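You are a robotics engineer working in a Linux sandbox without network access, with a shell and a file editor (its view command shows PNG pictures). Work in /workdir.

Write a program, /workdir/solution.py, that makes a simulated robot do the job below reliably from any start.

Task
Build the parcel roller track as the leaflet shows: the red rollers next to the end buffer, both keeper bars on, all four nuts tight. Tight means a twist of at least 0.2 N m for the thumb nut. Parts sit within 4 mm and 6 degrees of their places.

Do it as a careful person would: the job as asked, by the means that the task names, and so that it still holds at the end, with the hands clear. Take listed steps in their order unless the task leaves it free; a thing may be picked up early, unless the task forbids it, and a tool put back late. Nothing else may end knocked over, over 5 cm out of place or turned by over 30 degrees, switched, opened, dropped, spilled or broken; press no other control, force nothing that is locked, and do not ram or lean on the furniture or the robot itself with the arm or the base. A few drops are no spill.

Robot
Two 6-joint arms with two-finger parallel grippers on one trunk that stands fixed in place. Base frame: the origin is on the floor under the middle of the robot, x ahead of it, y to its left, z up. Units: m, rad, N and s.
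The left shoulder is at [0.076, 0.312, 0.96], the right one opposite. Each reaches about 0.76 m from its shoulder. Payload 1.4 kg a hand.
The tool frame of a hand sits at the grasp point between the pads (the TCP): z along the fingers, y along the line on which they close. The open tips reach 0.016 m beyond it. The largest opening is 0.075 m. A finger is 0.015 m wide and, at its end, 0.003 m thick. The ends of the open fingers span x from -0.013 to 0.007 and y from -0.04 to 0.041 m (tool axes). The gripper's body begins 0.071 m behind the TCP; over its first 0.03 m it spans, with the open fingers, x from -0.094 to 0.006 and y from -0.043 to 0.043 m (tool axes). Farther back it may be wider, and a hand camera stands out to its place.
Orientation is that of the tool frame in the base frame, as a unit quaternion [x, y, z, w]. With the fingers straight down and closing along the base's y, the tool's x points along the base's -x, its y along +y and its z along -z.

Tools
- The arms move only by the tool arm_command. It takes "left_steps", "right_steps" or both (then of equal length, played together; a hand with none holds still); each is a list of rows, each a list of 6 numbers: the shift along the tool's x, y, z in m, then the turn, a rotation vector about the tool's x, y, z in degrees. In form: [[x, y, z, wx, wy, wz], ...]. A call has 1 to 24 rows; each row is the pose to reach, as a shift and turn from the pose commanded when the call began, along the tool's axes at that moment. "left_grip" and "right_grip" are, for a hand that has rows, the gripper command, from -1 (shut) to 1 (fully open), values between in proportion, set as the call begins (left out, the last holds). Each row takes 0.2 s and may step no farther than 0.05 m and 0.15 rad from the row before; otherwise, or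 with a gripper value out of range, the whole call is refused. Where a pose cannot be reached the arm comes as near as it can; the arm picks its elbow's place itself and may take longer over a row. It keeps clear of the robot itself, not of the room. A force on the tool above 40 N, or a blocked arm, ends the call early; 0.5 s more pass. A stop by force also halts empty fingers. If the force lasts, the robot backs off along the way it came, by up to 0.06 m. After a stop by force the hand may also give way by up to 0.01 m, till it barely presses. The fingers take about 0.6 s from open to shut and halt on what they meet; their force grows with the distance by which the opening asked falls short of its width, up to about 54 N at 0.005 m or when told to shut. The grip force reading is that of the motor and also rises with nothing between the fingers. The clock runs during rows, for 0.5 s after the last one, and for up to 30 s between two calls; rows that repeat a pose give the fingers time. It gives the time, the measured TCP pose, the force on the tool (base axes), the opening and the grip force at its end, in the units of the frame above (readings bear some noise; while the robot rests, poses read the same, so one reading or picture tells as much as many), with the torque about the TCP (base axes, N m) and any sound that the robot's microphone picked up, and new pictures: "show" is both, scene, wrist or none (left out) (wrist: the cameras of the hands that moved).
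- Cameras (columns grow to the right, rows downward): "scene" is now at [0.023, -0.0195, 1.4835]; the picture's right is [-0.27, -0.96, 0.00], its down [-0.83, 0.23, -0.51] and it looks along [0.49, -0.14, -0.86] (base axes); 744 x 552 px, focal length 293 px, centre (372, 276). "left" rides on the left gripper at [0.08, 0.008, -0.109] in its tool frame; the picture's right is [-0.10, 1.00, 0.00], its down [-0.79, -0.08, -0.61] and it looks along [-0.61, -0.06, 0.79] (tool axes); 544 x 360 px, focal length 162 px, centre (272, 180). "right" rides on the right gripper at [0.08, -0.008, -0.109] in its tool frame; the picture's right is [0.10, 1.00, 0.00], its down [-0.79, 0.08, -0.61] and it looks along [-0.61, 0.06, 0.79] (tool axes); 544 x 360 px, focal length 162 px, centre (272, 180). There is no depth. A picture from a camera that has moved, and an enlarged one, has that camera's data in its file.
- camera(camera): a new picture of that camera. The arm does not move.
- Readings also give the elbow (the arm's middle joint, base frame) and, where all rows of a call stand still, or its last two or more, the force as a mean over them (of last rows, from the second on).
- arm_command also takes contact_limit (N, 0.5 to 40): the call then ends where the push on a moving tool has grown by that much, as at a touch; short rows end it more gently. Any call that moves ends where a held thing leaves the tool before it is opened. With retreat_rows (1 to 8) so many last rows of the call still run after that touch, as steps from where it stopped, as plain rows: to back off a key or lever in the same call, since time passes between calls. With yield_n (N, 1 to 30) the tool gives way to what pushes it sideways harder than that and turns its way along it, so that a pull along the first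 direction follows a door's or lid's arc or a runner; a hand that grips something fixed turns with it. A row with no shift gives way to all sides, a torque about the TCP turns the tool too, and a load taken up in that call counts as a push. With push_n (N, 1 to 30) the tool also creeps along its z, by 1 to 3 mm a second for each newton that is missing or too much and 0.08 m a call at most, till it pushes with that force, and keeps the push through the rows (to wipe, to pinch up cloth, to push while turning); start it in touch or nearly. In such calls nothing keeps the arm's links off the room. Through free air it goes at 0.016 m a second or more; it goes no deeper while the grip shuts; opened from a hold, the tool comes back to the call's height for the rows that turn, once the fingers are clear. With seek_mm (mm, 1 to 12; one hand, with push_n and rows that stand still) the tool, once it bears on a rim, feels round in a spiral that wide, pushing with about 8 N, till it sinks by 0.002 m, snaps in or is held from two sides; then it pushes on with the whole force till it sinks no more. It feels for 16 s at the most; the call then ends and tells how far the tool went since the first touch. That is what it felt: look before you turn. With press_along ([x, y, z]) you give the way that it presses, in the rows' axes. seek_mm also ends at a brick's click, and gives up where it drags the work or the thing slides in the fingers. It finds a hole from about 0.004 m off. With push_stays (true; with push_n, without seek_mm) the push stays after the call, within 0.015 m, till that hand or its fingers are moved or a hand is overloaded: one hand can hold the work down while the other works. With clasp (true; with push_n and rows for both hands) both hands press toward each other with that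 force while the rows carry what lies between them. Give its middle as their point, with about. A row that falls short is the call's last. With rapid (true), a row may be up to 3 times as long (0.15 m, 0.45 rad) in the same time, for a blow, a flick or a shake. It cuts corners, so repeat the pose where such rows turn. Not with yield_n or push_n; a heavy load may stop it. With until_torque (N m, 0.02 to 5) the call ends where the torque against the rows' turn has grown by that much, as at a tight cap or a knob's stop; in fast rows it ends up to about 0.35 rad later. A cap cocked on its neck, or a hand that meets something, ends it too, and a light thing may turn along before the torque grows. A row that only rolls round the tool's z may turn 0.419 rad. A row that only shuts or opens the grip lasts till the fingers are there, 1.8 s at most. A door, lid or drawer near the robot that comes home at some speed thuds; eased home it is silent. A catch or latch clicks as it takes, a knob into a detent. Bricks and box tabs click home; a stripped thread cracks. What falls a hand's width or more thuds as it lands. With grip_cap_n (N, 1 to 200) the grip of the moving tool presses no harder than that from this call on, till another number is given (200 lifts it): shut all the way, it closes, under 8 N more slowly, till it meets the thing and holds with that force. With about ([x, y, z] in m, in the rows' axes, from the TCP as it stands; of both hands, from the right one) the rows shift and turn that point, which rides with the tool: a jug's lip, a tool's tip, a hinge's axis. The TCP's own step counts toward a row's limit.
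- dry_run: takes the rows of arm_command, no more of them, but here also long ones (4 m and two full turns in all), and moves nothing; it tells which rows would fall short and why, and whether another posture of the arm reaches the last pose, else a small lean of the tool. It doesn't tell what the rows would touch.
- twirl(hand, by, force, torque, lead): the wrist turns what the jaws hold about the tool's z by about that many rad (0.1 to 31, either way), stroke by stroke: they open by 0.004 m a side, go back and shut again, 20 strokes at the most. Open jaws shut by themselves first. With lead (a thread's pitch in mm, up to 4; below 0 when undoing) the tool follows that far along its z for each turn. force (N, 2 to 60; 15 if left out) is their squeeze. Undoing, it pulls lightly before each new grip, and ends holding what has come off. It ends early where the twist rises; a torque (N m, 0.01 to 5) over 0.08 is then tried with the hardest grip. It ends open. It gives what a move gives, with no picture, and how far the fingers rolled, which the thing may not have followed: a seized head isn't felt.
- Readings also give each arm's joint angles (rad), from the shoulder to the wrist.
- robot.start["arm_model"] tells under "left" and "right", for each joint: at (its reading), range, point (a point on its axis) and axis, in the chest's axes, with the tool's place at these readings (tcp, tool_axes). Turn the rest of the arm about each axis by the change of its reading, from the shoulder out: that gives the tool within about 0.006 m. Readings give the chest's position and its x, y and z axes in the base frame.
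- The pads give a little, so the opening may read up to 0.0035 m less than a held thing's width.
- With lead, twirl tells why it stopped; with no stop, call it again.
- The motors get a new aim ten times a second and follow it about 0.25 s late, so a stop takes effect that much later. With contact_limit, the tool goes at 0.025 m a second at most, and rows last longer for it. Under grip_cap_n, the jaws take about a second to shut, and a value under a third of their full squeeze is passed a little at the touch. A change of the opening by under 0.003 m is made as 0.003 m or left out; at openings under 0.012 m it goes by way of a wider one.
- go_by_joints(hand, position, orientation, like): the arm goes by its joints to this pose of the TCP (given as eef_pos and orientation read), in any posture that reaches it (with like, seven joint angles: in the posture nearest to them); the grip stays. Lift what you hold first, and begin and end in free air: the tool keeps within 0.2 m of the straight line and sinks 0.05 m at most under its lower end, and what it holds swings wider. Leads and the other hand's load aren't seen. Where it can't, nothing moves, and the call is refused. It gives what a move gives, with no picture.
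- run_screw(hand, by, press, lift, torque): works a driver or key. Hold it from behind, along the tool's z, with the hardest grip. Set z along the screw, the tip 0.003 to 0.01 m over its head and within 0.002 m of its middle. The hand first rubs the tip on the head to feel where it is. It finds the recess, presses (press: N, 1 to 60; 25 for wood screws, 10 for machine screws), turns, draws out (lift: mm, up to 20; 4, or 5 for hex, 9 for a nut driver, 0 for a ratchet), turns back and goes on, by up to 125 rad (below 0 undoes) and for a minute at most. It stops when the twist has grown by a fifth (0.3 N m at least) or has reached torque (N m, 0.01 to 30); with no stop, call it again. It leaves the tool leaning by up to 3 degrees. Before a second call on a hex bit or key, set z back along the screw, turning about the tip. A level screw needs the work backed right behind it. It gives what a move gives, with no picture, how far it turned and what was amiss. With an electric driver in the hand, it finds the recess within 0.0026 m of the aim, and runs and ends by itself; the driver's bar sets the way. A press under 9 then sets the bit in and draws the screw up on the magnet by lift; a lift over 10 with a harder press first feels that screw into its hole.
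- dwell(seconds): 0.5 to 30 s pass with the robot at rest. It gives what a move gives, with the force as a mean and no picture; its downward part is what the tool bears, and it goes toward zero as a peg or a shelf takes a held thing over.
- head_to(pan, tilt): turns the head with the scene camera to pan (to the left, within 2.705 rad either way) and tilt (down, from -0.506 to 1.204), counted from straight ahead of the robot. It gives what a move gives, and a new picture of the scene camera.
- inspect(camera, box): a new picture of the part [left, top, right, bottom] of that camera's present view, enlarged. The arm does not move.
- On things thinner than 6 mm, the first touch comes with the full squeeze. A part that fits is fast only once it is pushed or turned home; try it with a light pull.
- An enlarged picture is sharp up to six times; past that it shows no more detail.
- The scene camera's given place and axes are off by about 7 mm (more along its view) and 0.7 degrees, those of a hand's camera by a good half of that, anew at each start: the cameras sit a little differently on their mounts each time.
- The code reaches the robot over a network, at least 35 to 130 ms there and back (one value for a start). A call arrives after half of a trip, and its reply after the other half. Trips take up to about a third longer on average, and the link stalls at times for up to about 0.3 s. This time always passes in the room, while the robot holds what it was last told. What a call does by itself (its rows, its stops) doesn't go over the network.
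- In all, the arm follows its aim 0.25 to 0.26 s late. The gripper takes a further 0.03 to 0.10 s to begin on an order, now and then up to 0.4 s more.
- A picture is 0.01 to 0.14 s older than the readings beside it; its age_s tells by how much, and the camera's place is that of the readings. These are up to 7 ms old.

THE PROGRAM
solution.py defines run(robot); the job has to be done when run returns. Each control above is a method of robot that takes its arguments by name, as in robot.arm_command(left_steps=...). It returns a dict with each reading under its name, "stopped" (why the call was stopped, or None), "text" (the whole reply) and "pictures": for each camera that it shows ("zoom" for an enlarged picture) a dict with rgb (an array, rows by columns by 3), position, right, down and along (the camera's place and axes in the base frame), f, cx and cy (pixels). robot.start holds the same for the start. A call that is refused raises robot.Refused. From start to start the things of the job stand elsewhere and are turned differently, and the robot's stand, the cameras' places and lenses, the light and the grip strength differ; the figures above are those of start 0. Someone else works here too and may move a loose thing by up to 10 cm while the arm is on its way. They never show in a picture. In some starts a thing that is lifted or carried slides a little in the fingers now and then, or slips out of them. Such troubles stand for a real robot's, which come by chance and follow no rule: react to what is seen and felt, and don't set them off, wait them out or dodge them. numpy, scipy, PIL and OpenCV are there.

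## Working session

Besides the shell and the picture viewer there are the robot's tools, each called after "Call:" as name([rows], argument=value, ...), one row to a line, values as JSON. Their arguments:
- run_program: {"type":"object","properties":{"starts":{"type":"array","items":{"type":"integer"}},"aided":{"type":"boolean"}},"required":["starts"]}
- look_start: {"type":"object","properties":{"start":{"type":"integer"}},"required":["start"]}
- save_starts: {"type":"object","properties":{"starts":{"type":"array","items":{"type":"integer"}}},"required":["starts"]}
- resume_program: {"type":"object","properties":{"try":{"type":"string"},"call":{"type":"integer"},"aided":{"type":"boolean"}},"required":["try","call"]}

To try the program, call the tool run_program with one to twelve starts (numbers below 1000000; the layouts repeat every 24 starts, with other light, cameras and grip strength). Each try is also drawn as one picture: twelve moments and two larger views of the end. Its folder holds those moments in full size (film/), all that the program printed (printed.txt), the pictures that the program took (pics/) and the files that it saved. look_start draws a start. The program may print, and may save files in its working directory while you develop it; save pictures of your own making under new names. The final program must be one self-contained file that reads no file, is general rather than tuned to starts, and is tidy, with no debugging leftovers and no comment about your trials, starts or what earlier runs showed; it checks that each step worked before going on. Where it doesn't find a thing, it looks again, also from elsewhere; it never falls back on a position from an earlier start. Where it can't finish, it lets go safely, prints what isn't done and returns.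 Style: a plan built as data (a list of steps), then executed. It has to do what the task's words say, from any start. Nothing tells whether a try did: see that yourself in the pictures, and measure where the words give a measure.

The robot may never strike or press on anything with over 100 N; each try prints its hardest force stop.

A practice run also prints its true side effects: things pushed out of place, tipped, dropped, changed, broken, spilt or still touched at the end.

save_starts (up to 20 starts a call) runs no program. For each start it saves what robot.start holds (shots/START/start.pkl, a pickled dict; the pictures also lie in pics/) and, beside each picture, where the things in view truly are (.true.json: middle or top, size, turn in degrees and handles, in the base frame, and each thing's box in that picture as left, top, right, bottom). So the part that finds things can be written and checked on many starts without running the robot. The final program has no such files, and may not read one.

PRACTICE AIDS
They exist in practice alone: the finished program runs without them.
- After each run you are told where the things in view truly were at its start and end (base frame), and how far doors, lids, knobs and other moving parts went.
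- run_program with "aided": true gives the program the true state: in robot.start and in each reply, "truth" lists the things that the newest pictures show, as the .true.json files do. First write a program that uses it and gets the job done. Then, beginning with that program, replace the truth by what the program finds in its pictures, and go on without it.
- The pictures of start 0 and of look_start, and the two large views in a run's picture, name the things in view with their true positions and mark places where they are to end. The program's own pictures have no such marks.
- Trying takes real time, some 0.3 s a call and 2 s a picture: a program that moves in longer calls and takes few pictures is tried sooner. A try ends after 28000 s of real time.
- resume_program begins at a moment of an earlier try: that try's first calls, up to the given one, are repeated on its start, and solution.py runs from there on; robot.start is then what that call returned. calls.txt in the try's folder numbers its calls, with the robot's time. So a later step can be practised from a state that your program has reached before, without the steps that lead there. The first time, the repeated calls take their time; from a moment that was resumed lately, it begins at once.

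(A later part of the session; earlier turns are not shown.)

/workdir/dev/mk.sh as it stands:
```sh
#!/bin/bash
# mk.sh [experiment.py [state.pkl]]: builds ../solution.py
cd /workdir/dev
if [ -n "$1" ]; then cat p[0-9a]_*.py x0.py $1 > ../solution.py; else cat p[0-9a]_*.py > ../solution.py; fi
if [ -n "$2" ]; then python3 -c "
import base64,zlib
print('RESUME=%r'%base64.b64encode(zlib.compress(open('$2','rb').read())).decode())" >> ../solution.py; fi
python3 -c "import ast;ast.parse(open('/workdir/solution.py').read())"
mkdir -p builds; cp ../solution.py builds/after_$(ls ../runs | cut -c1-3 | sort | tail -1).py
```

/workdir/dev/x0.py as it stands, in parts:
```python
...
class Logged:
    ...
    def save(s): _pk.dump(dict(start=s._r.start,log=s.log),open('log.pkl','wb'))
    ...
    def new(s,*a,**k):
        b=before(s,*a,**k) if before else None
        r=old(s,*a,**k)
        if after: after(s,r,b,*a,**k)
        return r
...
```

Call:
run_program(starts=[204,205,206,207,208,209,210,211,212,213,214,215])

```text
start 204: the program ran to its end; ended at 1336 s after 714 calls; force stops 0; side effects: none; picture: runs/052_start204/film.png
truly, at the start (base frame, m): steel roller middle [0.579, 0.302, 0.765], turned -95.0 degrees; steel roller middle [0.575, 0.257, 0.765], turned -95.0 degrees; steel roller middle [0.567, 0.168, 0.765], turned -95.0 degrees; steel roller middle [0.568, -0.404, 0.765], turned -116.0 degrees; steel roller middle [0.529, -0.485, 0.765], turned -116.0 degrees; steel roller middle [0.509, -0.525, 0.765], turned -116.0 degrees; brake roller middle [0.571, 0.212, 0.765], turned -95.0 degrees; brake roller middle [0.548, -0.444, 0.765], turned -116.0 degrees; keeper bar middle [0.351, -0.102, 0.748], turned -92.0 degrees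; keeper bar middle [0.411, -0.089, 0.748], turned -91.0 degrees; end buffer middle [0.685, -0.219, 0.765], turned 26.0 degrees; thumb nut middle [0.424, 0.146, 0.749], turned -101.0 degrees; thumb nut middle [0.364, 0.131, 0.749], turned -42.0 degrees; thumb nut middle [0.374, -0.354, 0.749], turned 161.0 degrees; thumb nut middle [0.351, -0.412, 0.749], turned -8.0 degrees; roller rest middle [0.539, -0.464, 0.754], turned -116.0 degrees
truly, at the end (base frame, m): steel roller middle [0.486, -0.031, 0.78], turned -90.0 degrees; steel roller middle [0.485, 0.014, 0.78], turned -90.0 degrees; steel roller middle [0.485, 0.059, 0.78], turned -90.0 degrees; steel roller middle [0.486, -0.076, 0.78], turned -90.0 degrees; steel roller middle [0.487, -0.166, 0.78], turned -89.0 degrees; steel roller middle [0.487, -0.121, 0.78], turned -89.0 degrees; brake roller middle [0.487, -0.21, 0.78], turned -90.0 degrees; brake roller middle [0.487, -0.255, 0.78], turned -90.0 degrees; keeper bar middle [0.56, -0.099, 0.793], turned -90.0 degrees; keeper bar middle [0.41, -0.099, 0.793], turned -90.0 degrees; end buffer middle [0.486, -0.313, 0.795], turned -90.0 degrees; thumb nut middle [0.409, 0.088, 0.81], turned -153.0 degrees; thumb nut middle [0.559, 0.089, 0.81], turned -91.0 degrees; thumb nut middle [0.561, -0.285, 0.81], turned 137.0 degrees; thumb nut middle [0.411, -0.286, 0.81], turned -31.0 degrees; roller rest middle [0.535, -0.463, 0.754], turned -116.0 degrees
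clear the table before the frame: the nut is not where it was (2 of 64 edge points)
The track is built.

start 205: the program ran to its end; ended at 1271 s after 698 calls; force stops 0; side effects: none; picture: runs/052_start205/film.png
truly, at the start (base frame, m): steel roller middle [0.702, 0.299, 0.765], turned -122.0 degrees; steel roller middle [0.678, 0.261, 0.765], turned -122.0 degrees; steel roller middle [0.63, 0.185, 0.765], turned -122.0 degrees; steel roller middle [0.528, -0.365, 0.765], turned -93.0 degrees; steel roller middle [0.524, -0.455, 0.765], turned -93.0 degrees; steel roller middle [0.522, -0.5, 0.765], turned -93.0 degrees; brake roller middle [0.654, 0.223, 0.765], turned -122.0 degrees; brake roller middle [0.526, -0.41, 0.765], turned -93.0 degrees; keeper bar middle [0.338, -0.071, 0.748], turned -90.0 degrees; keeper bar middle [0.391, -0.1, 0.748], turned -88.0 degrees; end buffer middle [0.705, -0.3, 0.765], turned 1.0 degrees; thumb nut middle [0.437, 0.186, 0.749], turned 24.0 degrees; thumb nut middle [0.446, 0.242, 0.749], turned -140.0 degrees; thumb nut middle [0.344, -0.413, 0.749], turned -28.0 degrees; thumb nut middle [0.362, -0.335, 0.749], turned -129.0 degrees; roller rest middle [0.525, -0.431, 0.754], turned -93.0 degrees
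truly, at the end (base frame, m): steel roller middle [0.472, 0.057, 0.78], turned -90.0 degrees; steel roller middle [0.473, 0.012, 0.78], turned -90.0 degrees; steel roller middle [0.473, -0.032, 0.78], turned -90.0 degrees; steel roller middle [0.474, -0.122, 0.78], turned -90.0 degrees; steel roller middle [0.473, -0.077, 0.78], turned -90.0 degrees; steel roller middle [0.474, -0.168, 0.78], turned -89.0 degrees; brake roller middle [0.475, -0.257, 0.78], turned -89.0 degrees; brake roller middle [0.474, -0.212, 0.78], turned -90.0 degrees; keeper bar middle [0.548, -0.099, 0.793], turned -90.0 degrees; keeper bar middle [0.397, -0.101, 0.793], turned -90.0 degrees; end buffer middle [0.473, -0.314, 0.795], turned 91.0 degrees; thumb nut middle [0.546, 0.088, 0.81], turned -19.0 degrees; thumb nut middle [0.396, 0.087, 0.81], turned 171.0 degrees; thumb nut middle [0.399, -0.287, 0.81], turned -49.0 degrees; thumb nut middle [0.549, -0.286, 0.81], turned -143.0 degrees; roller rest middle [0.522, -0.431, 0.754], turned -93.0 degrees
clear the table before the frame: the nut is not where it was (2 of 65 edge points)
The track is built.

start 206: the program ran to its end; ended at 1322 s after 683 calls; force stops 0; side effects: none; picture: runs/052_start206/film.png
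truly, at the start (base frame, m): steel roller middle [0.589, 0.287, 0.765], turned -111.0 degrees; steel roller middle [0.573, 0.245, 0.765], turned -111.0 degrees; steel roller middle [0.54, 0.162, 0.765], turned -111.0 degrees; steel roller middle [0.589, -0.471, 0.765], turned -72.0 degrees; steel roller middle [0.617, -0.556, 0.765], turned -72.0 degrees; steel roller middle [0.631, -0.599, 0.765], turned -72.0 degrees; brake roller middle [0.557, 0.203, 0.765], turned -111.0 degrees; brake roller middle [0.603, -0.514, 0.765], turned -72.0 degrees; keeper bar middle [0.367, -0.131, 0.748], turned -96.0 degrees; keeper bar middle [0.425, -0.133, 0.748], turned -89.0 degrees; end buffer middle [0.675, -0.36, 0.765], turned 26.0 degrees; thumb nut middle [0.386, 0.1, 0.749], turned -23.0 degrees; thumb nut middle [0.408, 0.158, 0.749], turned -27.0 degrees; thumb nut middle [0.393, -0.381, 0.749], turned -83.0 degrees; thumb nut middle [0.452, -0.438, 0.749], turned -40.0 degrees; pen tray middle [0.02, 0.636, 0.854], turned -44.0 degrees
truly, at the end (base frame, m): steel roller middle [0.474, 0.008, 0.78], turned -89.0 degrees; steel roller middle [0.475, -0.037, 0.78], turned -89.0 degrees; steel roller middle [0.475, -0.082, 0.78], turned -89.0 degrees; steel roller middle [0.478, -0.216, 0.78], turned -89.0 degrees; steel roller middle [0.476, -0.126, 0.78], turned -89.0 degrees; steel roller middle [0.478, -0.171, 0.78], turned -89.0 degrees; brake roller middle [0.479, -0.262, 0.78], turned -89.0 degrees; brake roller middle [0.48, -0.306, 0.78], turned -89.0 degrees; keeper bar middle [0.552, -0.148, 0.793], turned -89.0 degrees; keeper bar middle [0.4, -0.151, 0.793], turned -89.0 degrees; end buffer middle [0.48, -0.364, 0.795], turned 92.0 degrees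; thumb nut middle [0.547, 0.04, 0.81], turned -67.0 degrees; thumb nut middle [0.397, 0.036, 0.81], turned -84.0 degrees; thumb nut middle [0.405, -0.337, 0.81], turned -103.0 degrees; thumb nut middle [0.555, -0.334, 0.81], turned -59.0 degrees; roller rest middle [0.603, -0.533, 0.754], turned -71.0 degrees
The track is built.

start 207: the program ran to its end; ended at 1236 s after 651 calls; force stops 0; side effects: none; picture: runs/052_start207/film.png
truly, at the start (base frame, m): steel roller middle [0.638, 0.292, 0.765], turned -95.0 degrees; steel roller middle [0.634, 0.247, 0.765], turned -95.0 degrees; steel roller middle [0.627, 0.157, 0.765], turned -95.0 degrees; steel roller middle [0.548, -0.365, 0.765], turned -87.0 degrees; steel roller middle [0.553, -0.455, 0.765], turned -87.0 degrees; steel roller middle [0.555, -0.5, 0.765], turned -87.0 degrees; brake roller middle [0.631, 0.202, 0.765], turned -95.0 degrees; brake roller middle [0.55, -0.41, 0.765], turned -87.0 degrees; keeper bar middle [0.34, -0.106, 0.748], turned -89.0 degrees; keeper bar middle [0.397, -0.1, 0.748], turned -91.0 degrees; end buffer middle [0.669, -0.231, 0.765], turned -26.0 degrees; thumb nut middle [0.497, 0.22, 0.749], turned -38.0 degrees; thumb nut middle [0.353, 0.164, 0.749], turned -141.0 degrees; thumb nut middle [0.367, -0.346, 0.749], turned -13.0 degrees; thumb nut middle [0.375, -0.451, 0.749], turned 13.0 degrees; roller rest middle [0.551, -0.432, 0.754], turned -87.0 degrees
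truly, at the end (base frame, m): steel roller middle [0.476, -0.031, 0.78], turned -90.0 degrees; steel roller middle [0.476, 0.014, 0.78], turned -90.0 degrees; steel roller middle [0.475, 0.059, 0.78], turned -90.0 degrees; steel roller middle [0.477, -0.075, 0.78], turned -90.0 degrees; steel roller middle [0.477, -0.166, 0.78], turned -89.0 degrees; steel roller middle [0.477, -0.12, 0.78], turned -90.0 degrees; brake roller middle [0.478, -0.211, 0.78], turned -90.0 degrees; brake roller middle [0.478, -0.255, 0.78], turned -90.0 degrees; keeper bar middle [0.551, -0.098, 0.793], turned -90.0 degrees; keeper bar middle [0.4, -0.099, 0.793], turned -90.0 degrees; end buffer middle [0.477, -0.313, 0.795], turned -89.0 degrees; thumb nut middle [0.549, 0.089, 0.81], turned -81.0 degrees; thumb nut middle [0.399, 0.088, 0.81], turned 165.0 degrees; thumb nut middle [0.402, -0.286, 0.81], turned -44.0 degrees; thumb nut middle [0.552, -0.285, 0.81], turned -14.0 degrees; roller rest middle [0.548, -0.431, 0.754], turned -87.0 degrees
The track is built.

start 208: the program ran to its end; ended at 1453 s after 776 calls; force stops 0; side effects: none; picture: runs/052_start208/film.png
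truly, at the start (base frame, m): steel roller middle [0.567, 0.238, 0.765], turned -98.0 degrees; steel roller middle [0.561, 0.193, 0.765], turned -98.0 degrees; steel roller middle [0.549, 0.104, 0.765], turned -98.0 degrees; steel roller middle [0.679, -0.511, 0.765], turned -108.0 degrees; steel roller middle [0.651, -0.596, 0.765], turned -108.0 degrees; steel roller middle [0.637, -0.639, 0.765], turned -108.0 degrees; brake roller middle [0.555, 0.149, 0.765], turned -98.0 degrees; brake roller middle [0.665, -0.554, 0.765], turned -108.0 degrees; keeper bar middle [0.403, -0.21, 0.748], turned -89.0 degrees; keeper bar middle [0.473, -0.196, 0.748], turned -90.0 degrees; end buffer middle [0.735, -0.367, 0.765], turned 25.0 degrees; thumb nut middle [0.459, 0.037, 0.749], turned -18.0 degrees; thumb nut middle [0.386, 0.054, 0.749], turned -116.0 degrees; thumb nut middle [0.501, -0.511, 0.749], turned -149.0 degrees; thumb nut middle [0.487, -0.581, 0.749], turned 24.0 degrees; pen tray middle [0.07, 0.586, 0.854], turned -44.0 degrees
truly, at the end (base frame, m): steel roller middle [0.46, -0.029, 0.78], turned -90.0 degrees; steel roller middle [0.46, 0.016, 0.78], turned -90.0 degrees; steel roller middle [0.46, -0.074, 0.78], turned -90.0 degrees; steel roller middle [0.46, -0.164, 0.78], turned -90.0 degrees; steel roller middle [0.46, -0.209, 0.78], turned -90.0 degrees; steel roller middle [0.46, -0.119, 0.78], turned -90.0 degrees; brake roller middle [0.46, -0.298, 0.78], turned -90.0 degrees; brake roller middle [0.459, -0.253, 0.78], turned -90.0 degrees; keeper bar middle [0.534, -0.14, 0.793], turned -90.0 degrees; keeper bar middle [0.384, -0.14, 0.793], turned -90.0 degrees; end buffer middle [0.458, -0.356, 0.795], turned 90.0 degrees;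 thumb nut middle [0.535, 0.046, 0.81], turned -56.0 degrees; thumb nut middle [0.385, 0.046, 0.81], turned -172.0 degrees; thumb nut middle [0.384, -0.328, 0.81], turned -166.0 degrees; thumb nut middle [0.534, -0.328, 0.81], turned -1.0 degrees; pen tray middle [0.07, 0.586, 0.854], turned -44.0 degrees
The track is built.

start 209: the program ran to its end; ended at 1276 s after 687 calls; force stops 0; side effects: none; picture: runs/052_start209/film.png
truly, at the start (base frame, m): steel roller middle [0.63, 0.209, 0.765], turned -56.0 degrees; steel roller middle [0.655, 0.171, 0.765], turned -56.0 degrees; steel roller middle [0.705, 0.096, 0.765], turned -56.0 degrees; steel roller middle [0.517, -0.486, 0.765], turned -108.0 degrees; steel roller middle [0.49, -0.571, 0.765], turned -108.0 degrees; steel roller middle [0.476, -0.614, 0.765], turned -108.0 degrees; brake roller middle [0.68, 0.134, 0.765], turned -56.0 degrees; brake roller middle [0.504, -0.529, 0.765], turned -108.0 degrees; keeper bar middle [0.362, -0.181, 0.748], turned -88.0 degrees; keeper bar middle [0.42, -0.211, 0.748], turned -91.0 degrees; end buffer middle [0.668, -0.446, 0.765], turned 175.0 degrees; thumb nut middle [0.37, 0.056, 0.749], turned -82.0 degrees; thumb nut middle [0.482, 0.083, 0.749], turned -172.0 degrees; thumb nut middle [0.352, -0.426, 0.749], turned 99.0 degrees; thumb nut middle [0.359, -0.517, 0.749], turned -2.0 degrees; pen tray middle [0.02, 0.586, 0.854], turned -44.0 degrees
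truly, at the end (base frame, m): steel roller middle [0.454, -0.131, 0.78], turned -90.0 degrees; steel roller middle [0.455, -0.086, 0.78], turned -90.0 degrees; steel roller middle [0.455, -0.041, 0.78], turned -90.0 degrees; steel roller middle [0.455, -0.266, 0.78], turned -90.0 degrees; steel roller middle [0.455, -0.176, 0.78], turned -90.0 degrees; steel roller middle [0.455, -0.221, 0.78], turned -90.0 degrees; brake roller middle [0.455, -0.356, 0.78], turned -90.0 degrees; brake roller middle [0.455, -0.311, 0.78], turned -90.0 degrees; keeper bar middle [0.529, -0.198, 0.793], turned -90.0 degrees; keeper bar middle [0.378, -0.199, 0.793], turned -90.0 degrees; end buffer middle [0.453, -0.413, 0.795], turned 90.0 degrees; thumb nut middle [0.379, -0.012, 0.81], turned -139.0 degrees; thumb nut middle [0.529, -0.012, 0.81], turned 139.0 degrees; thumb nut middle [0.529, -0.386, 0.81], turned 71.0 degrees; thumb nut middle [0.379, -0.386, 0.81], turned -37.0 degrees; pen tray middle [0.02, 0.586, 0.854], turned -44.0 degrees
The track is built.

start 210: the program ran to its end; ended at 1260 s after 669 calls; force stops 0; side effects: none; picture: runs/052_start210/film.png
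truly, at the start (base frame, m): steel roller middle [0.54, 0.347, 0.765], turned -57.0 degrees; steel roller middle [0.564, 0.309, 0.765], turned -57.0 degrees; steel roller middle [0.613, 0.233, 0.765], turned -57.0 degrees; steel roller middle [0.549, -0.342, 0.765], turned -75.0 degrees; steel roller middle [0.573, -0.429, 0.765], turned -75.0 degrees; steel roller middle [0.584, -0.472, 0.765], turned -75.0 degrees; brake roller middle [0.588, 0.271, 0.765], turned -57.0 degrees; brake roller middle [0.561, -0.385, 0.765], turned -75.0 degrees; keeper bar middle [0.363, -0.085, 0.748], turned -87.0 degrees; keeper bar middle [0.415, -0.061, 0.748], turned -90.0 degrees; end buffer middle [0.701, -0.094, 0.765], turned -9.0 degrees; thumb nut middle [0.406, 0.22, 0.749], turned 15.0 degrees; thumb nut middle [0.331, 0.252, 0.749], turned 114.0 degrees; thumb nut middle [0.429, -0.328, 0.749], turned -94.0 degrees; thumb nut middle [0.414, -0.41, 0.749], turned 87.0 degrees; roller rest middle [0.566, -0.406, 0.754], turned -75.0 degrees
truly, at the end (base frame, m): steel roller middle [0.485, 0.064, 0.78], turned -90.0 degrees; steel roller middle [0.484, 0.019, 0.78], turned -90.0 degrees; steel roller middle [0.484, 0.109, 0.78], turned -90.0 degrees; steel roller middle [0.485, -0.07, 0.78], turned -90.0 degrees; steel roller middle [0.485, -0.115, 0.78], turned -90.0 degrees; steel roller middle [0.484, -0.026, 0.78], turned -90.0 degrees; brake roller middle [0.486, -0.205, 0.78], turned -90.0 degrees; brake roller middle [0.485, -0.16, 0.78], turned -90.0 degrees; keeper bar middle [0.559, -0.048, 0.793], turned -90.0 degrees; keeper bar middle [0.408, -0.048, 0.793], turned -90.0 degrees; end buffer middle [0.484, -0.262, 0.795], turned 90.0 degrees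; thumb nut middle [0.558, 0.139, 0.81], turned -17.0 degrees; thumb nut middle [0.408, 0.139, 0.81], turned 66.0 degrees; thumb nut middle [0.409, -0.235, 0.81], turned -102.0 degrees; thumb nut middle [0.559, -0.235, 0.81], turned 72.0 degrees; roller rest middle [0.562, -0.406, 0.754], turned -75.0 degrees
The track is built.

start 211: the program ran to its end; ended at 1301 s after 673 calls; force stops 0; side effects: none; picture: runs/052_start211/film.png
truly, at the start (base frame, m): steel roller middle [0.539, 0.299, 0.765], turned -74.0 degrees; steel roller middle [0.551, 0.256, 0.765], turned -74.0 degrees; steel roller middle [0.575, 0.169, 0.765], turned -74.0 degrees; steel roller middle [0.617, -0.407, 0.765], turned -84.0 degrees; steel roller middle [0.627, -0.496, 0.765], turned -84.0 degrees; steel roller middle [0.631, -0.541, 0.765], turned -84.0 degrees; brake roller middle [0.563, 0.213, 0.765], turned -74.0 degrees; brake roller middle [0.622, -0.452, 0.765], turned -84.0 degrees; keeper bar middle [0.341, -0.11, 0.748], turned -89.0 degrees; keeper bar middle [0.427, -0.115, 0.748], turned -90.0 degrees; end buffer middle [0.697, -0.262, 0.765], turned -18.0 degrees; thumb nut middle [0.381, 0.141, 0.749], turned 48.0 degrees; thumb nut middle [0.391, 0.206, 0.749], turned 39.0 degrees; thumb nut middle [0.356, -0.355, 0.749], turned 36.0 degrees; thumb nut middle [0.4, -0.411, 0.749], turned 9.0 degrees; roller rest middle [0.624, -0.473, 0.754], turned -84.0 degrees
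truly, at the end (base frame, m): steel roller middle [0.477, 0.06, 0.78], turned -90.0 degrees; steel roller middle [0.478, -0.03, 0.78], turned -90.0 degrees; steel roller middle [0.478, 0.015, 0.78], turned -90.0 degrees; steel roller middle [0.48, -0.165, 0.78], turned -90.0 degrees; steel roller middle [0.478, -0.074, 0.78], turned -89.0 degrees; steel roller middle [0.478, -0.119, 0.78], turned -89.0 degrees; brake roller middle [0.48, -0.209, 0.78], turned -90.0 degrees; brake roller middle [0.481, -0.254, 0.78], turned -90.0 degrees; keeper bar middle [0.553, -0.096, 0.793], turned -89.0 degrees; keeper bar middle [0.402, -0.097, 0.793], turned -90.0 degrees; end buffer middle [0.48, -0.312, 0.795], turned 91.0 degrees; thumb nut middle [0.551, 0.091, 0.81], turned 35.0 degrees; thumb nut middle [0.401, 0.09, 0.81], turned -16.0 degrees; thumb nut middle [0.404, -0.284, 0.81], turned 19.0 degrees; thumb nut middle [0.554, -0.283, 0.81], turned -2.0 degrees; roller rest middle [0.618, -0.472, 0.754], turned -84.0 degrees
thumb nut 2 on and tight: the nut is not where it was (3 of 67 edge points)
The track is built.

start 212: the program ran to its end; ended at 1269 s after 671 calls; force stops 0; side effects: none; picture: runs/052_start212/film.png
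truly, at the start (base frame, m): steel roller middle [0.512, 0.291, 0.765], turned -78.0 degrees; steel roller middle [0.521, 0.247, 0.765], turned -78.0 degrees; steel roller middle [0.541, 0.159, 0.765], turned -78.0 degrees; steel roller middle [0.593, -0.374, 0.765], turned -92.0 degrees; steel roller middle [0.589, -0.464, 0.765], turned -92.0 degrees; steel roller middle [0.587, -0.509, 0.765], turned -92.0 degrees; brake roller middle [0.531, 0.203, 0.765], turned -78.0 degrees; brake roller middle [0.591, -0.419, 0.765], turned -92.0 degrees; keeper bar middle [0.354, -0.089, 0.748], turned -95.0 degrees; keeper bar middle [0.426, -0.145, 0.748], turned -90.0 degrees; end buffer middle [0.661, -0.209, 0.765], turned 165.0 degrees; thumb nut middle [0.37, 0.14, 0.749], turned 7.0 degrees; thumb nut middle [0.371, 0.241, 0.749], turned -42.0 degrees; thumb nut middle [0.469, -0.39, 0.749], turned 56.0 degrees; thumb nut middle [0.464, -0.482, 0.749], turned 26.0 degrees; pen tray middle [0.02, 0.686, 0.854], turned -44.0 degrees
truly, at the end (base frame, m): steel roller middle [0.479, 0.058, 0.78], turned -89.0 degrees; steel roller middle [0.479, 0.014, 0.78], turned -89.0 degrees; steel roller middle [0.479, -0.031, 0.78], turned -90.0 degrees; steel roller middle [0.48, -0.166, 0.78], turned -89.0 degrees; steel roller middle [0.48, -0.076, 0.78], turned -89.0 degrees; steel roller middle [0.48, -0.121, 0.78], turned -89.0 degrees; brake roller middle [0.481, -0.211, 0.78], turned -90.0 degrees; brake roller middle [0.481, -0.256, 0.78], turned -89.0 degrees; keeper bar middle [0.553, -0.098, 0.793], turned -90.0 degrees; keeper bar middle [0.403, -0.1, 0.793], turned -90.0 degrees; end buffer middle [0.48, -0.314, 0.795], turned 90.0 degrees; thumb nut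 middle [0.552, 0.089, 0.81], turned -36.0 degrees; thumb nut middle [0.402, 0.088, 0.81], turned -90.0 degrees; thumb nut middle [0.405, -0.286, 0.81], turned 35.0 degrees; thumb nut middle [0.555, -0.285, 0.81], turned 7.0 degrees; roller rest middle [0.585, -0.44, 0.754], turned -92.0 degrees
The track is built.

start 213: the program ran to its end; ended at 1285 s after 662 calls; force stops 0; side effects: none; picture: runs/052_start213/film.png
truly, at the start (base frame, m): steel roller middle [0.615, 0.311, 0.765], turned -82.0 degrees; steel roller middle [0.621, 0.266, 0.765], turned -82.0 degrees; steel roller middle [0.633, 0.177, 0.765], turned -82.0 degrees; steel roller middle [0.517, -0.379, 0.765], turned -80.0 degrees; steel roller middle [0.532, -0.468, 0.765], turned -80.0 degrees; steel roller middle [0.54, -0.512, 0.765], turned -80.0 degrees; brake roller middle [0.627, 0.222, 0.765], turned -82.0 degrees; brake roller middle [0.524, -0.423, 0.765], turned -80.0 degrees; keeper bar middle [0.364, -0.081, 0.748], turned -91.0 degrees; keeper bar middle [0.415, -0.006, 0.748], turned -91.0 degrees; end buffer middle [0.677, -0.405, 0.765], turned 17.0 degrees; thumb nut middle [0.35, 0.152, 0.749], turned 179.0 degrees; thumb nut middle [0.372, 0.26, 0.749], turned -158.0 degrees; thumb nut middle [0.365, -0.374, 0.749], turned -118.0 degrees; thumb nut middle [0.367, -0.44, 0.749], turned 9.0 degrees; roller rest middle [0.528, -0.445, 0.754], turned -80.0 degrees
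truly, at the end (base frame, m): steel roller middle [0.491, 0.06, 0.78], turned -90.0 degrees; steel roller middle [0.491, 0.015, 0.78], turned -90.0 degrees; steel roller middle [0.491, -0.03, 0.78], turned -90.0 degrees; steel roller middle [0.492, -0.12, 0.78], turned -90.0 degrees; steel roller middle [0.491, -0.075, 0.78], turned -90.0 degrees; steel roller middle [0.492, -0.165, 0.78], turned -90.0 degrees; brake roller middle [0.493, -0.255, 0.78], turned -90.0 degrees; brake roller middle [0.493, -0.21, 0.78], turned -90.0 degrees; keeper bar middle [0.566, -0.097, 0.793], turned -90.0 degrees; keeper bar middle [0.415, -0.098, 0.793], turned -90.0 degrees; end buffer middle [0.492, -0.312, 0.795], turned -89.0 degrees; thumb nut middle [0.565, 0.09, 0.81], turned 131.0 degrees; thumb nut middle [0.415, 0.089, 0.81], turned 153.0 degrees; thumb nut middle [0.417, -0.285, 0.81], turned -140.0 degrees; thumb nut middle [0.567, -0.284, 0.81], turned -24.0 degrees; roller rest middle [0.524, -0.444, 0.754], turned -80.0 degrees
The track is built.

start 214: the program ran to its end; ended at 1741 s after 906 calls; force stops 0; side effects: none; picture: runs/052_start214/film.png
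truly, at the start (base frame, m): steel roller middle [0.543, 0.235, 0.765], turned -96.0 degrees; steel roller middle [0.539, 0.19, 0.765], turned -96.0 degrees; steel roller middle [0.53, 0.1, 0.765], turned -96.0 degrees; steel roller middle [0.579, -0.507, 0.765], turned -84.0 degrees; steel roller middle [0.589, -0.597, 0.765], turned -84.0 degrees; steel roller middle [0.594, -0.641, 0.765], turned -84.0 degrees; brake roller middle [0.534, 0.145, 0.765], turned -96.0 degrees; brake roller middle [0.584, -0.552, 0.765], turned -84.0 degrees; keeper bar middle [0.357, -0.176, 0.748], turned -84.0 degrees; keeper bar middle [0.416, -0.198, 0.748], turned -88.0 degrees; end buffer middle [0.657, -0.393, 0.765], turned -4.0 degrees; thumb nut middle [0.359, 0.129, 0.749], turned 99.0 degrees; thumb nut middle [0.357, 0.077, 0.749], turned -130.0 degrees; thumb nut middle [0.45, -0.5, 0.749], turned 158.0 degrees; thumb nut middle [0.349, -0.513, 0.749], turned 2.0 degrees; pen tray middle [0.02, 0.586, 0.854], turned -44.0 degrees
truly, at the end (base frame, m): steel roller middle [0.455, -0.132, 0.78], turned -89.0 degrees; steel roller middle [0.454, -0.088, 0.78], turned -89.0 degrees; steel roller middle [0.453, -0.043, 0.78], turned -89.0 degrees; steel roller middle [0.458, -0.267, 0.78], turned -88.0 degrees; steel roller middle [0.456, -0.177, 0.78], turned -88.0 degrees; steel roller middle [0.457, -0.222, 0.78], turned -88.0 degrees; brake roller middle [0.459, -0.312, 0.78], turned -89.0 degrees; brake roller middle [0.46, -0.357, 0.78], turned -89.0 degrees; keeper bar middle [0.531, -0.199, 0.793], turned -88.0 degrees; keeper bar middle [0.381, -0.202, 0.793], turned -89.0 degrees; end buffer middle [0.46, -0.415, 0.795], turned 92.0 degrees; thumb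 nut middle [0.376, -0.015, 0.81], turned 37.0 degrees; thumb nut middle [0.526, -0.011, 0.81], turned 170.0 degrees; thumb nut middle [0.535, -0.385, 0.81], turned 125.0 degrees; thumb nut middle [0.385, -0.389, 0.81], turned -32.0 degrees; pen tray middle [0.02, 0.586, 0.854], turned -44.0 degrees
far keeper bar: the bar sticks on its pins
far keeper bar: the bar sticks on its pins
far keeper bar: the bar sticks on its pins
The track is built.

start 215: the program ran to its end; ended at 1282 s after 724 calls; force stops 0; side effects: none; picture: runs/052_start215/film.png
truly, at the start (base frame, m): steel roller middle [0.546, 0.31, 0.765], turned -103.0 degrees; steel roller middle [0.536, 0.266, 0.765], turned -103.0 degrees; steel roller middle [0.515, 0.178, 0.765], turned -103.0 degrees; steel roller middle [0.581, -0.397, 0.765], turned -76.0 degrees; steel roller middle [0.602, -0.485, 0.765], turned -76.0 degrees; steel roller middle [0.613, -0.528, 0.765], turned -76.0 degrees; brake roller middle [0.525, 0.222, 0.765], turned -103.0 degrees; brake roller middle [0.592, -0.441, 0.765], turned -76.0 degrees; keeper bar middle [0.357, -0.11, 0.748], turned -86.0 degrees; keeper bar middle [0.416, -0.13, 0.748], turned -90.0 degrees; end buffer middle [0.668, -0.19, 0.765], turned -20.0 degrees; thumb nut middle [0.366, 0.122, 0.749], turned 176.0 degrees; thumb nut middle [0.361, 0.171, 0.749], turned -30.0 degrees; thumb nut middle [0.379, -0.365, 0.749], turned -11.0 degrees; thumb nut middle [0.423, -0.474, 0.749], turned 6.0 degrees; roller rest middle [0.53, 0.243, 0.754], turned -103.0 degrees
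truly, at the end (base frame, m): steel roller middle [0.488, -0.031, 0.78], turned -90.0 degrees; steel roller middle [0.488, 0.014, 0.78], turned -90.0 degrees; steel roller middle [0.488, 0.059, 0.78], turned -90.0 degrees; steel roller middle [0.488, -0.166, 0.78], turned -90.0 degrees; steel roller middle [0.488, -0.076, 0.78], turned -90.0 degrees; steel roller middle [0.487, -0.121, 0.78], turned -90.0 degrees; brake roller middle [0.488, -0.211, 0.78], turned -90.0 degrees; brake roller middle [0.489, -0.256, 0.78], turned -90.0 degrees; keeper bar middle [0.562, -0.099, 0.793], turned -90.0 degrees; keeper bar middle [0.411, -0.099, 0.793], turned -90.0 degrees; end buffer middle [0.487, -0.314, 0.795], turned -90.0 degrees; thumb nut middle [0.562, 0.088, 0.81], turned 125.0 degrees; thumb nut middle [0.412, 0.088, 0.81], turned -83.0 degrees; thumb nut middle [0.413, -0.286, 0.81], turned -51.0 degrees; thumb nut middle [0.563, -0.286, 0.81], turned -22.0 degrees; roller rest middle [0.592, -0.46, 0.754], turned -75.0 degrees
thumb nut 2 on and tight: the nut is not where it was (1 of 66 edge points)
The track is built.
```

```bash
cd /workdir/runs/052_start214; ls | head; sed -n '1,3p' calls.txt | cut -c1-250; grep -n "" calls.txt | sed -n '255,420p' | cut -c1-110 | awk 'NR%1==0' | head -170
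```

```text
calls.txt
film
film.png
pics
printed.txt
solution.py
1 1.8 s arm_command
2 3.0 s head_to
3 3.2 s inspect
255:255 344.8 s arm_command
256:256 345.9 s arm_command
257:257 347.1 s arm_command
258:258 348.1 s arm_command
259:259 349.3 s arm_command
260:260 350.1 s arm_command
261:261 350.9 s arm_command
262:262 351.7 s arm_command
263:263 352.6 s arm_command
264:264 353.4 s arm_command
265:265 354.4 s arm_command
266:266 355.2 s arm_command
267:267 358.6 s arm_command
268:268 359.6 s arm_command
269:269 360.8 s arm_command
270:270 360.9 s camera
271:271 361.0 s camera
272:272 363.8 s arm_command
273:273 363.9 s camera
274:274 364.0 s camera
275:275 365.7 s arm_command
276:276 366.9 s arm_command
277:277 367.7 s arm_command
278:278 368.7 s arm_command
279:279 370.0 s arm_command
280:280 371.8 s arm_command
281:281 371.9 s camera
282:282 372.0 s camera
283:283 373.8 s arm_command
284:284 373.9 s camera
285:285 374.0 s camera
286:286 374.6 s inspect
287:287 374.7 s inspect
288:288 376.7 s arm_command
289:289 377.8 s arm_command
290:290 383.2 s arm_command
291:291 385.3 s arm_command
292:292 386.2 s arm_command
293:293 386.3 s camera
294:294 386.4 s camera
295:295 387.0 s inspect
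296:296 387.1 s inspect
297:297 389.3 s arm_command
298:298 390.3 s arm_command
299:299 395.7 s arm_command
300:300 401.1 s arm_command
301:301 406.5 s arm_command
302:302 407.6 s arm_command
303:303 413.1 s arm_command
304:304 413.9 s arm_command
305:305 419.3 s arm_command
306:306 420.1 s arm_command
307:307 425.5 s arm_command
308:308 426.3 s arm_command
309:309 431.7 s arm_command
310:310 432.6 s arm_command
311:311 438.1 s arm_command
312:312 439.0 s arm_command
313:313 444.4 s arm_command
314:314 445.2 s arm_command
315:315 450.6 s arm_command
316:316 451.6 s arm_command
317:317 457.0 s arm_command
318:318 457.9 s arm_command
319:319 463.2 s arm_command
320:320 464.1 s arm_command
321:321 469.5 s arm_command
322:322 470.3 s arm_command
323:323 475.7 s arm_command
324:324 476.5 s arm_command
325:325 481.9 s arm_command
326:326 482.8 s arm_command
327:327 483.8 s arm_command
328:328 485.0 s arm_command
329:329 485.8 s arm_command
330:330 487.0 s arm_command
331:331 491.4 s arm_command
332:332 491.5 s inspect
333:333 499.7 s arm_command
334:334 499.8 s camera
335:335 499.9 s camera
336:336 501.5 s arm_command
337:337 502.3 s arm_command
338:338 503.8 s arm_command
339:339 504.6 s arm_command
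340:340 505.6 s arm_command
341:341 511.0 s arm_command
342:342 512.1 s arm_command
343:343 517.5 s arm_command
344:344 518.4 s arm_command
345:345 523.8 s arm_command
346:346 524.6 s arm_command
347:347 530.0 s arm_command
348:348 530.9 s arm_command
349:349 536.3 s arm_command
350:350 537.1 s arm_command
351:351 542.5 s arm_command
352:352 543.3 s arm_command
353:353 548.7 s arm_command
354:354 549.5 s arm_command
355:355 555.0 s arm_command
356:356 555.9 s arm_command
357:357 561.3 s arm_command
358:358 562.2 s arm_command
359:359 567.7 s arm_command
360:360 568.5 s arm_command
361:361 573.9 s arm_command
362:362 574.8 s arm_command
363:363 580.2 s arm_command
364:364 581.1 s arm_command
365:365 586.5 s arm_command
366:366 587.3 s arm_command
367:367 592.7 s arm_command
368:368 593.5 s arm_command
369:369 594.9 s arm_command
370:370 596.1 s arm_command
371:371 597.0 s arm_command
372:372 598.2 s arm_command
373:373 599.0 s arm_command
374:374 600.0 s arm_command
375:375 604.4 s arm_command
376:376 604.5 s inspect
377:377 612.0 s arm_command
378:378 612.1 s camera
379:379 612.2 s camera
380:380 613.6 s arm_command
381:381 614.8 s arm_command
382:382 615.6 s arm_command
383:383 616.6 s arm_command
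384:384 622.0 s arm_command
385:385 623.0 s arm_command
386:386 628.4 s arm_command
387:387 629.3 s arm_command
388:388 634.8 s arm_command
389:389 635.6 s arm_command
390:390 641.0 s arm_command
391:391 641.8 s arm_command
392:392 647.2 s arm_command
393:393 648.2 s arm_command
394:394 653.6 s arm_command
395:395 654.5 s arm_command
396:396 659.9 s arm_command
397:397 660.8 s arm_command
398:398 666.2 s arm_command
399:399 667.0 s arm_command
400:400 672.4 s arm_command
401:401 673.2 s arm_command
402:402 678.6 s arm_command
403:403 679.6 s arm_command
404:404 685.0 s arm_command
405:405 685.8 s arm_command
406:406 691.2 s arm_command
407:407 692.0 s arm_command
408:408 697.4 s arm_command
409:409 698.3 s arm_command
410:410 703.7 s arm_command
411:411 704.5 s arm_command
412:412 706.4 s arm_command
413:413 707.6 s arm_command
414:414 708.4 s arm_command
415:415 709.7 s arm_command
416:416 710.5 s arm_command
417:417 711.5 s arm_command
418:418 716.0 s arm_command
419:419 716.0 s inspect
420:420 724.1 s arm_command
```

View /workdir/runs/052_start214/film.png

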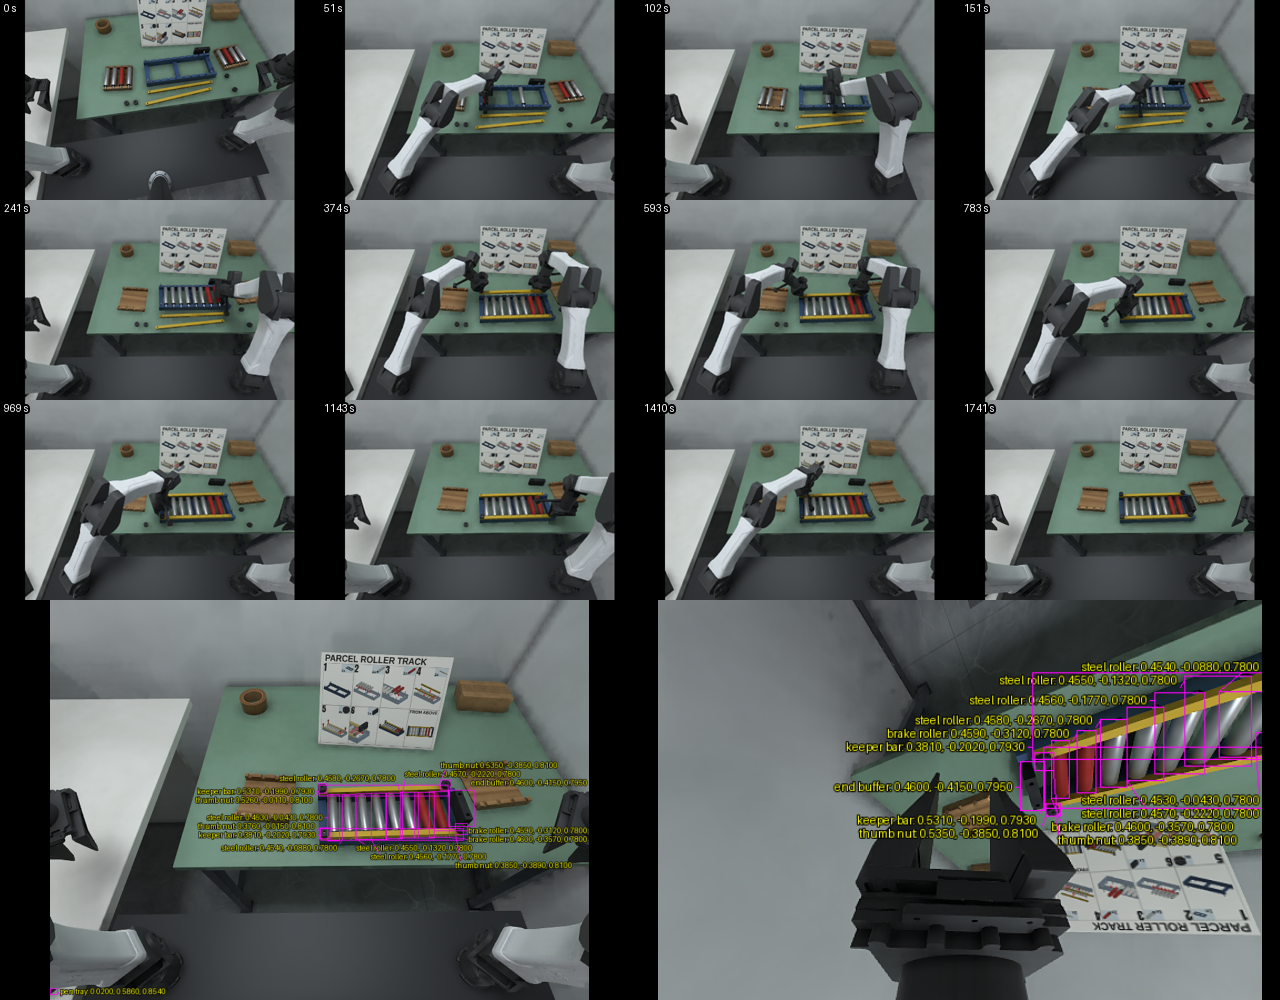

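```bash
cd /workdir/runs/052_start214; ls pics | grep png | tr '\n' ' '; cat /workdir/dev/rp.py | head -40; cat /workdir/dev/e17.py
```

```text
000_left.png 000_right.png 000_scene.png 002_scene.png 003_zoom.png 006_right.png 007_zoom.png 009_right.png 015_right.png 023_right.png 027_left.png 028_zoom.png 031_left.png 039_left.png 046_left.png 050_right.png 060_right.png 067_right.png 070_right.png 077_right.png 087_right.png 090_right.png 098_right.png 107_right.png 111_left.png 118_left.png 129_left.png 132_left.png 141_left.png 149_left.png 152_left.png 158_left.png 167_left.png 171_right.png 179_right.png 186_right.png 188_right.png 196_right.png 206_right.png 208_left.png 209_right.png 217_left.png 218_right.png 224_left.png 225_right.png 228_left.png 229_right.png 237_left.png 238_right.png 240_left.png 241_right.png 242_zoom.png 243_zoom.png 250_left.png 251_right.png 252_zoom.png 253_zoom.png 260_left.png 261_right.png 262_zoom.png 263_zoom.png 272_left.png 273_right.png 275_left.png 276_right.png 306_left.png 307_right.png 309_left.png 310_right.png 317_left.png 318_right.png 320_left.png 321_right.png 323_zoom.png 324_zoom.png 330_left.png 331_right.png 332_zoom.png 333_zoom.png 373_zoom.png 376_left.png 377_right.png 421_zoom.png 423_left.png 424_right.png 467_zoom.png 469_left.png 470_right.png 484_left.png 485_right.png 488_left.png 494_left.png 496_left.png 497_zoom.png 501_left.png 502_zoom.png 508_left.png 516_left.png 518_left.png 535_left.png 555_left.png 573_left.png 578_left.png 579_zoom.png 594_right.png 600_right.png 602_right.png 603_zoom.png 609_right.png 615_right.png 617_right.png 633_right.png 654_right.png 672_right.png 677_right.png 678_zoom.png 692_right.png 693_zoom.png 702_left.png 710_left.png 712_left.png 713_zoom.png 719_left.png 725_left.png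 727_left.png 744_left.png 765_left.png 786_left.png 805_left.png 824_left.png 825_zoom.png 840_right.png 849_right.png 851_right.png 852_zoom.png 858_right.png 864_right.png 866_right.png 882_right.png 900_right.png 921_right.png 930_right.png 931_zoom.png 944_right.png 951_right.png 952_zoom.png 955_right.png 957_right.png 958_zoom.png 967_right.png 968_zoom.png 970_zoom.png """Offline replays: at(run,start,call) gives the job (in the present code) as it stood after that call of a logged try."""
from lib import *
import os,re,glob,io,contextlib
from PIL import Image
_x0=open('/workdir/dev/x0.py').read()
exec(compile(_x0,'x0','exec'))
class End(BaseException): pass
def folder(run,start): return f'/workdir/runs/{run:03d}_start{start}'
_logs={}
def log_of(run,start):
    if (run,start) not in _logs:
        d=folder(run,start); L=pickle.load(open(d+'/log.pkl','rb'))
        files=sorted((f for f in glob.glob(d+'/pics/*.png') if not f.split('/')[-1].startswith('000')),key=lambda f:int(f.split('/')[-1].split('_')[0])); k=0
        for c in L['log']:
            for name,shot in c['reply']['pictures'].items(): assert name in files[k],(name,files[k]); shot['file']=files[k]; k+=1
        marks=[(int(l.split()[0]),l.split('MARK ')[1].strip()) for l in open(d+'/trace.txt') if ' MARK ' in l]
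        L['marks'],L['base']=marks,marks[0][0]
        _logs[run,start]=L
    return _logs[run,start]
def reply_of(L,call):
    r=dict(L['log'][call-1-L['base']]['reply']); r['pictures']={k:dict(v,rgb=np.array(Image.open(v['file']).convert('RGB'))) for k,v in r['pictures'].items()}; return r
class Fake:
    class Refused(Exception): pass
    def __init__(s,L,call,end=10**9,loose=False): s.L,s.i,s.end,s.start,s.loose=L,call,end,L['start'],loose
    def __getattr__(s,name):
        def f(**k):
            L=s.L
            if s.i>=s.end or s.i-L['base']>=len(L['log']): raise End(f'call {s.i}')
            if L['log'][s.i-L['base']]['name']!=name: raise End(f'call {s.i+1}: {name} asked, log has {L["log"][s.i-L["base"]]["name"]}')
            s.i+=1; return reply_of(L,s.i)
        return f
def state_at(run,start,call):
    cache=f'/tmp/states/{run}_{start}_{call}.pkl'; d=folder(run,start)
    if os.path.exists(f'{d}/state_{call}.pkl'): return pickle.load(open(f'{d}/state_{call}.pkl','rb'))
    if not os.path.exists(cache):
        os.makedirs('/tmp/states',exist_ok=True); L=log_of(run,start)
        c0,name=[m for m in L['marks'] if m[0]<=call and m[1]!='free hands'][-1]
        c1,n1=[m for m in L['marks'] if m[0]<=call][-1]; recover=n1=='free hands'; c0=c1
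        G={}; exec(compile(open(d+'/solution.py').read(),'solution','exec'),G); G['RESUME']=None; G['DROPS']={}; G['mark']=lambda *a:None; G['_TRACE'][0]=open('/dev/null','w')
        r=G['Logged'](Fake(L,c0,call)); r.state=pickle.load(open(f'{d}/state_{c0}.pkl','rb')); r.start=r.state['start']; r.base=c0
FIRST=LAST='steel roller into slot 5'; RECOVER=True
```

```bash
cd /workdir/runs/052_start214/pics; python3 - <<'E'
from PIL import Image
rows=[('332_zoom','333_zoom'),('376_left','377_right'),('423_left','424_right'),('469_left','470_right')]
W=Image.new('RGB',(1088,360*4))
for i,r in enumerate(rows):
    for j,n in enumerate(r):
        im=Image.open(n+'.png').convert('RGB')
        if 'zoom' not in n: im=im.crop((272-90,180-75,272+90,180+45)).resize((544,360),Image.LANCZOS)
        W.paste(im.resize((544,360)),(544*j,360*i))
W.save('/tmp/m.png')
E
cd /workdir/dev; echo "LAST='far keeper bar'" > e17.py; ./mk.sh e17.py
```

```text
(no output)
```

View /tmp/m.png

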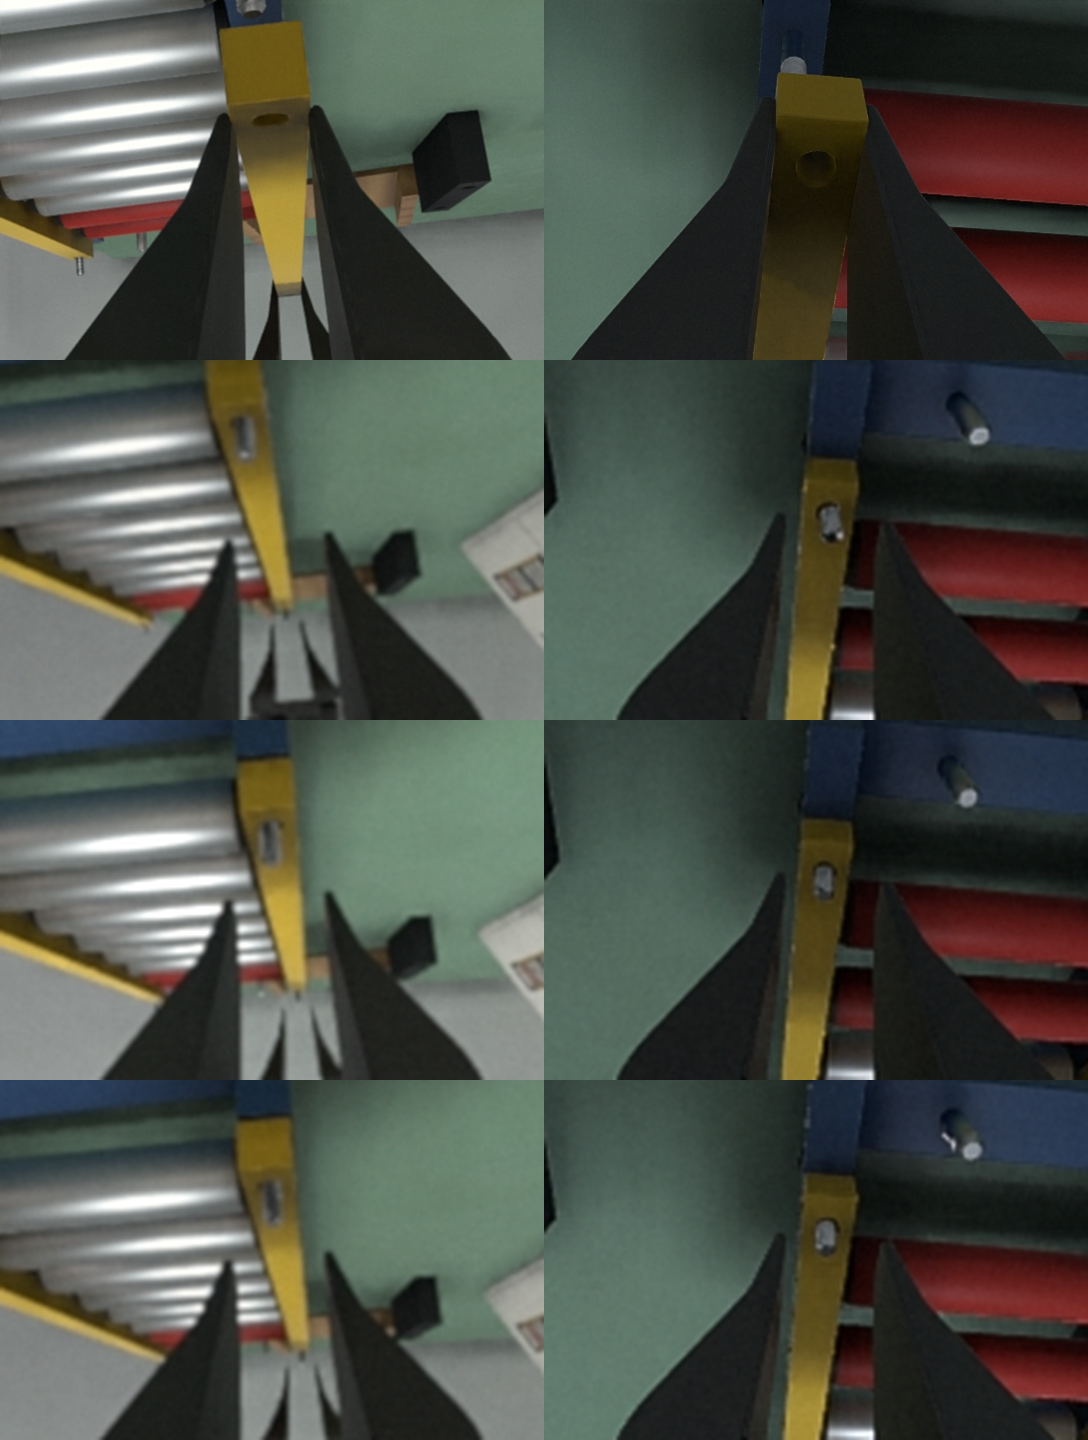

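Call:
run_program(starts=[214])

```text
start 214: the program ran to its end; ended at 425 s after 309 calls; force stops 0; side effects: none; picture: runs/053_start214/film.png
truly, at the start (base frame, m): steel roller middle [0.543, 0.235, 0.765], turned -96.0 degrees; steel roller middle [0.539, 0.19, 0.765], turned -96.0 degrees; steel roller middle [0.53, 0.1, 0.765], turned -96.0 degrees; steel roller middle [0.579, -0.507, 0.765], turned -84.0 degrees; steel roller middle [0.589, -0.597, 0.765], turned -84.0 degrees; steel roller middle [0.594, -0.641, 0.765], turned -84.0 degrees; brake roller middle [0.534, 0.145, 0.765], turned -96.0 degrees; brake roller middle [0.584, -0.552, 0.765], turned -84.0 degrees; keeper bar middle [0.357, -0.176, 0.748], turned -84.0 degrees; keeper bar middle [0.416, -0.198, 0.748], turned -88.0 degrees; end buffer middle [0.657, -0.393, 0.765], turned -4.0 degrees; thumb nut middle [0.359, 0.129, 0.749], turned 99.0 degrees; thumb nut middle [0.357, 0.077, 0.749], turned -130.0 degrees; thumb nut middle [0.45, -0.5, 0.749], turned 158.0 degrees; thumb nut middle [0.349, -0.513, 0.749], turned 2.0 degrees; pen tray middle [0.02, 0.586, 0.854], turned -44.0 degrees
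truly, at the end (base frame, m): steel roller middle [0.457, -0.131, 0.78], turned -88.0 degrees; steel roller middle [0.456, -0.086, 0.78], turned -88.0 degrees; steel roller middle [0.455, -0.041, 0.78], turned -88.0 degrees; steel roller middle [0.461, -0.266, 0.78], turned -88.0 degrees; steel roller middle [0.458, -0.176, 0.78], turned -88.0 degrees; steel roller middle [0.46, -0.221, 0.78], turned -88.0 degrees; brake roller middle [0.463, -0.311, 0.78], turned -88.0 degrees; brake roller middle [0.465, -0.356, 0.78], turned -88.0 degrees; keeper bar middle [0.534, -0.197, 0.793], turned -88.0 degrees; keeper bar middle [0.384, -0.201, 0.793], turned -88.0 degrees; end buffer middle [0.657, -0.393, 0.765], turned -4.0 degrees; thumb nut middle [0.359, 0.129, 0.749], turned 99.0 degrees; thumb nut middle [0.357, 0.077, 0.749], turned -130.0 degrees; thumb nut middle [0.45, -0.5, 0.749], turned 158.0 degrees; thumb nut middle [0.349, -0.513, 0.749], turned 2.0 degrees; roller rest middle [0.534, 0.166, 0.754], turned -95.0 degrees
draw the frame within reach: a move was stopped in row 1 (right hand): the arm was blocked (hand on something outside); the commanded pose is now the measured one
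The track is built.
```

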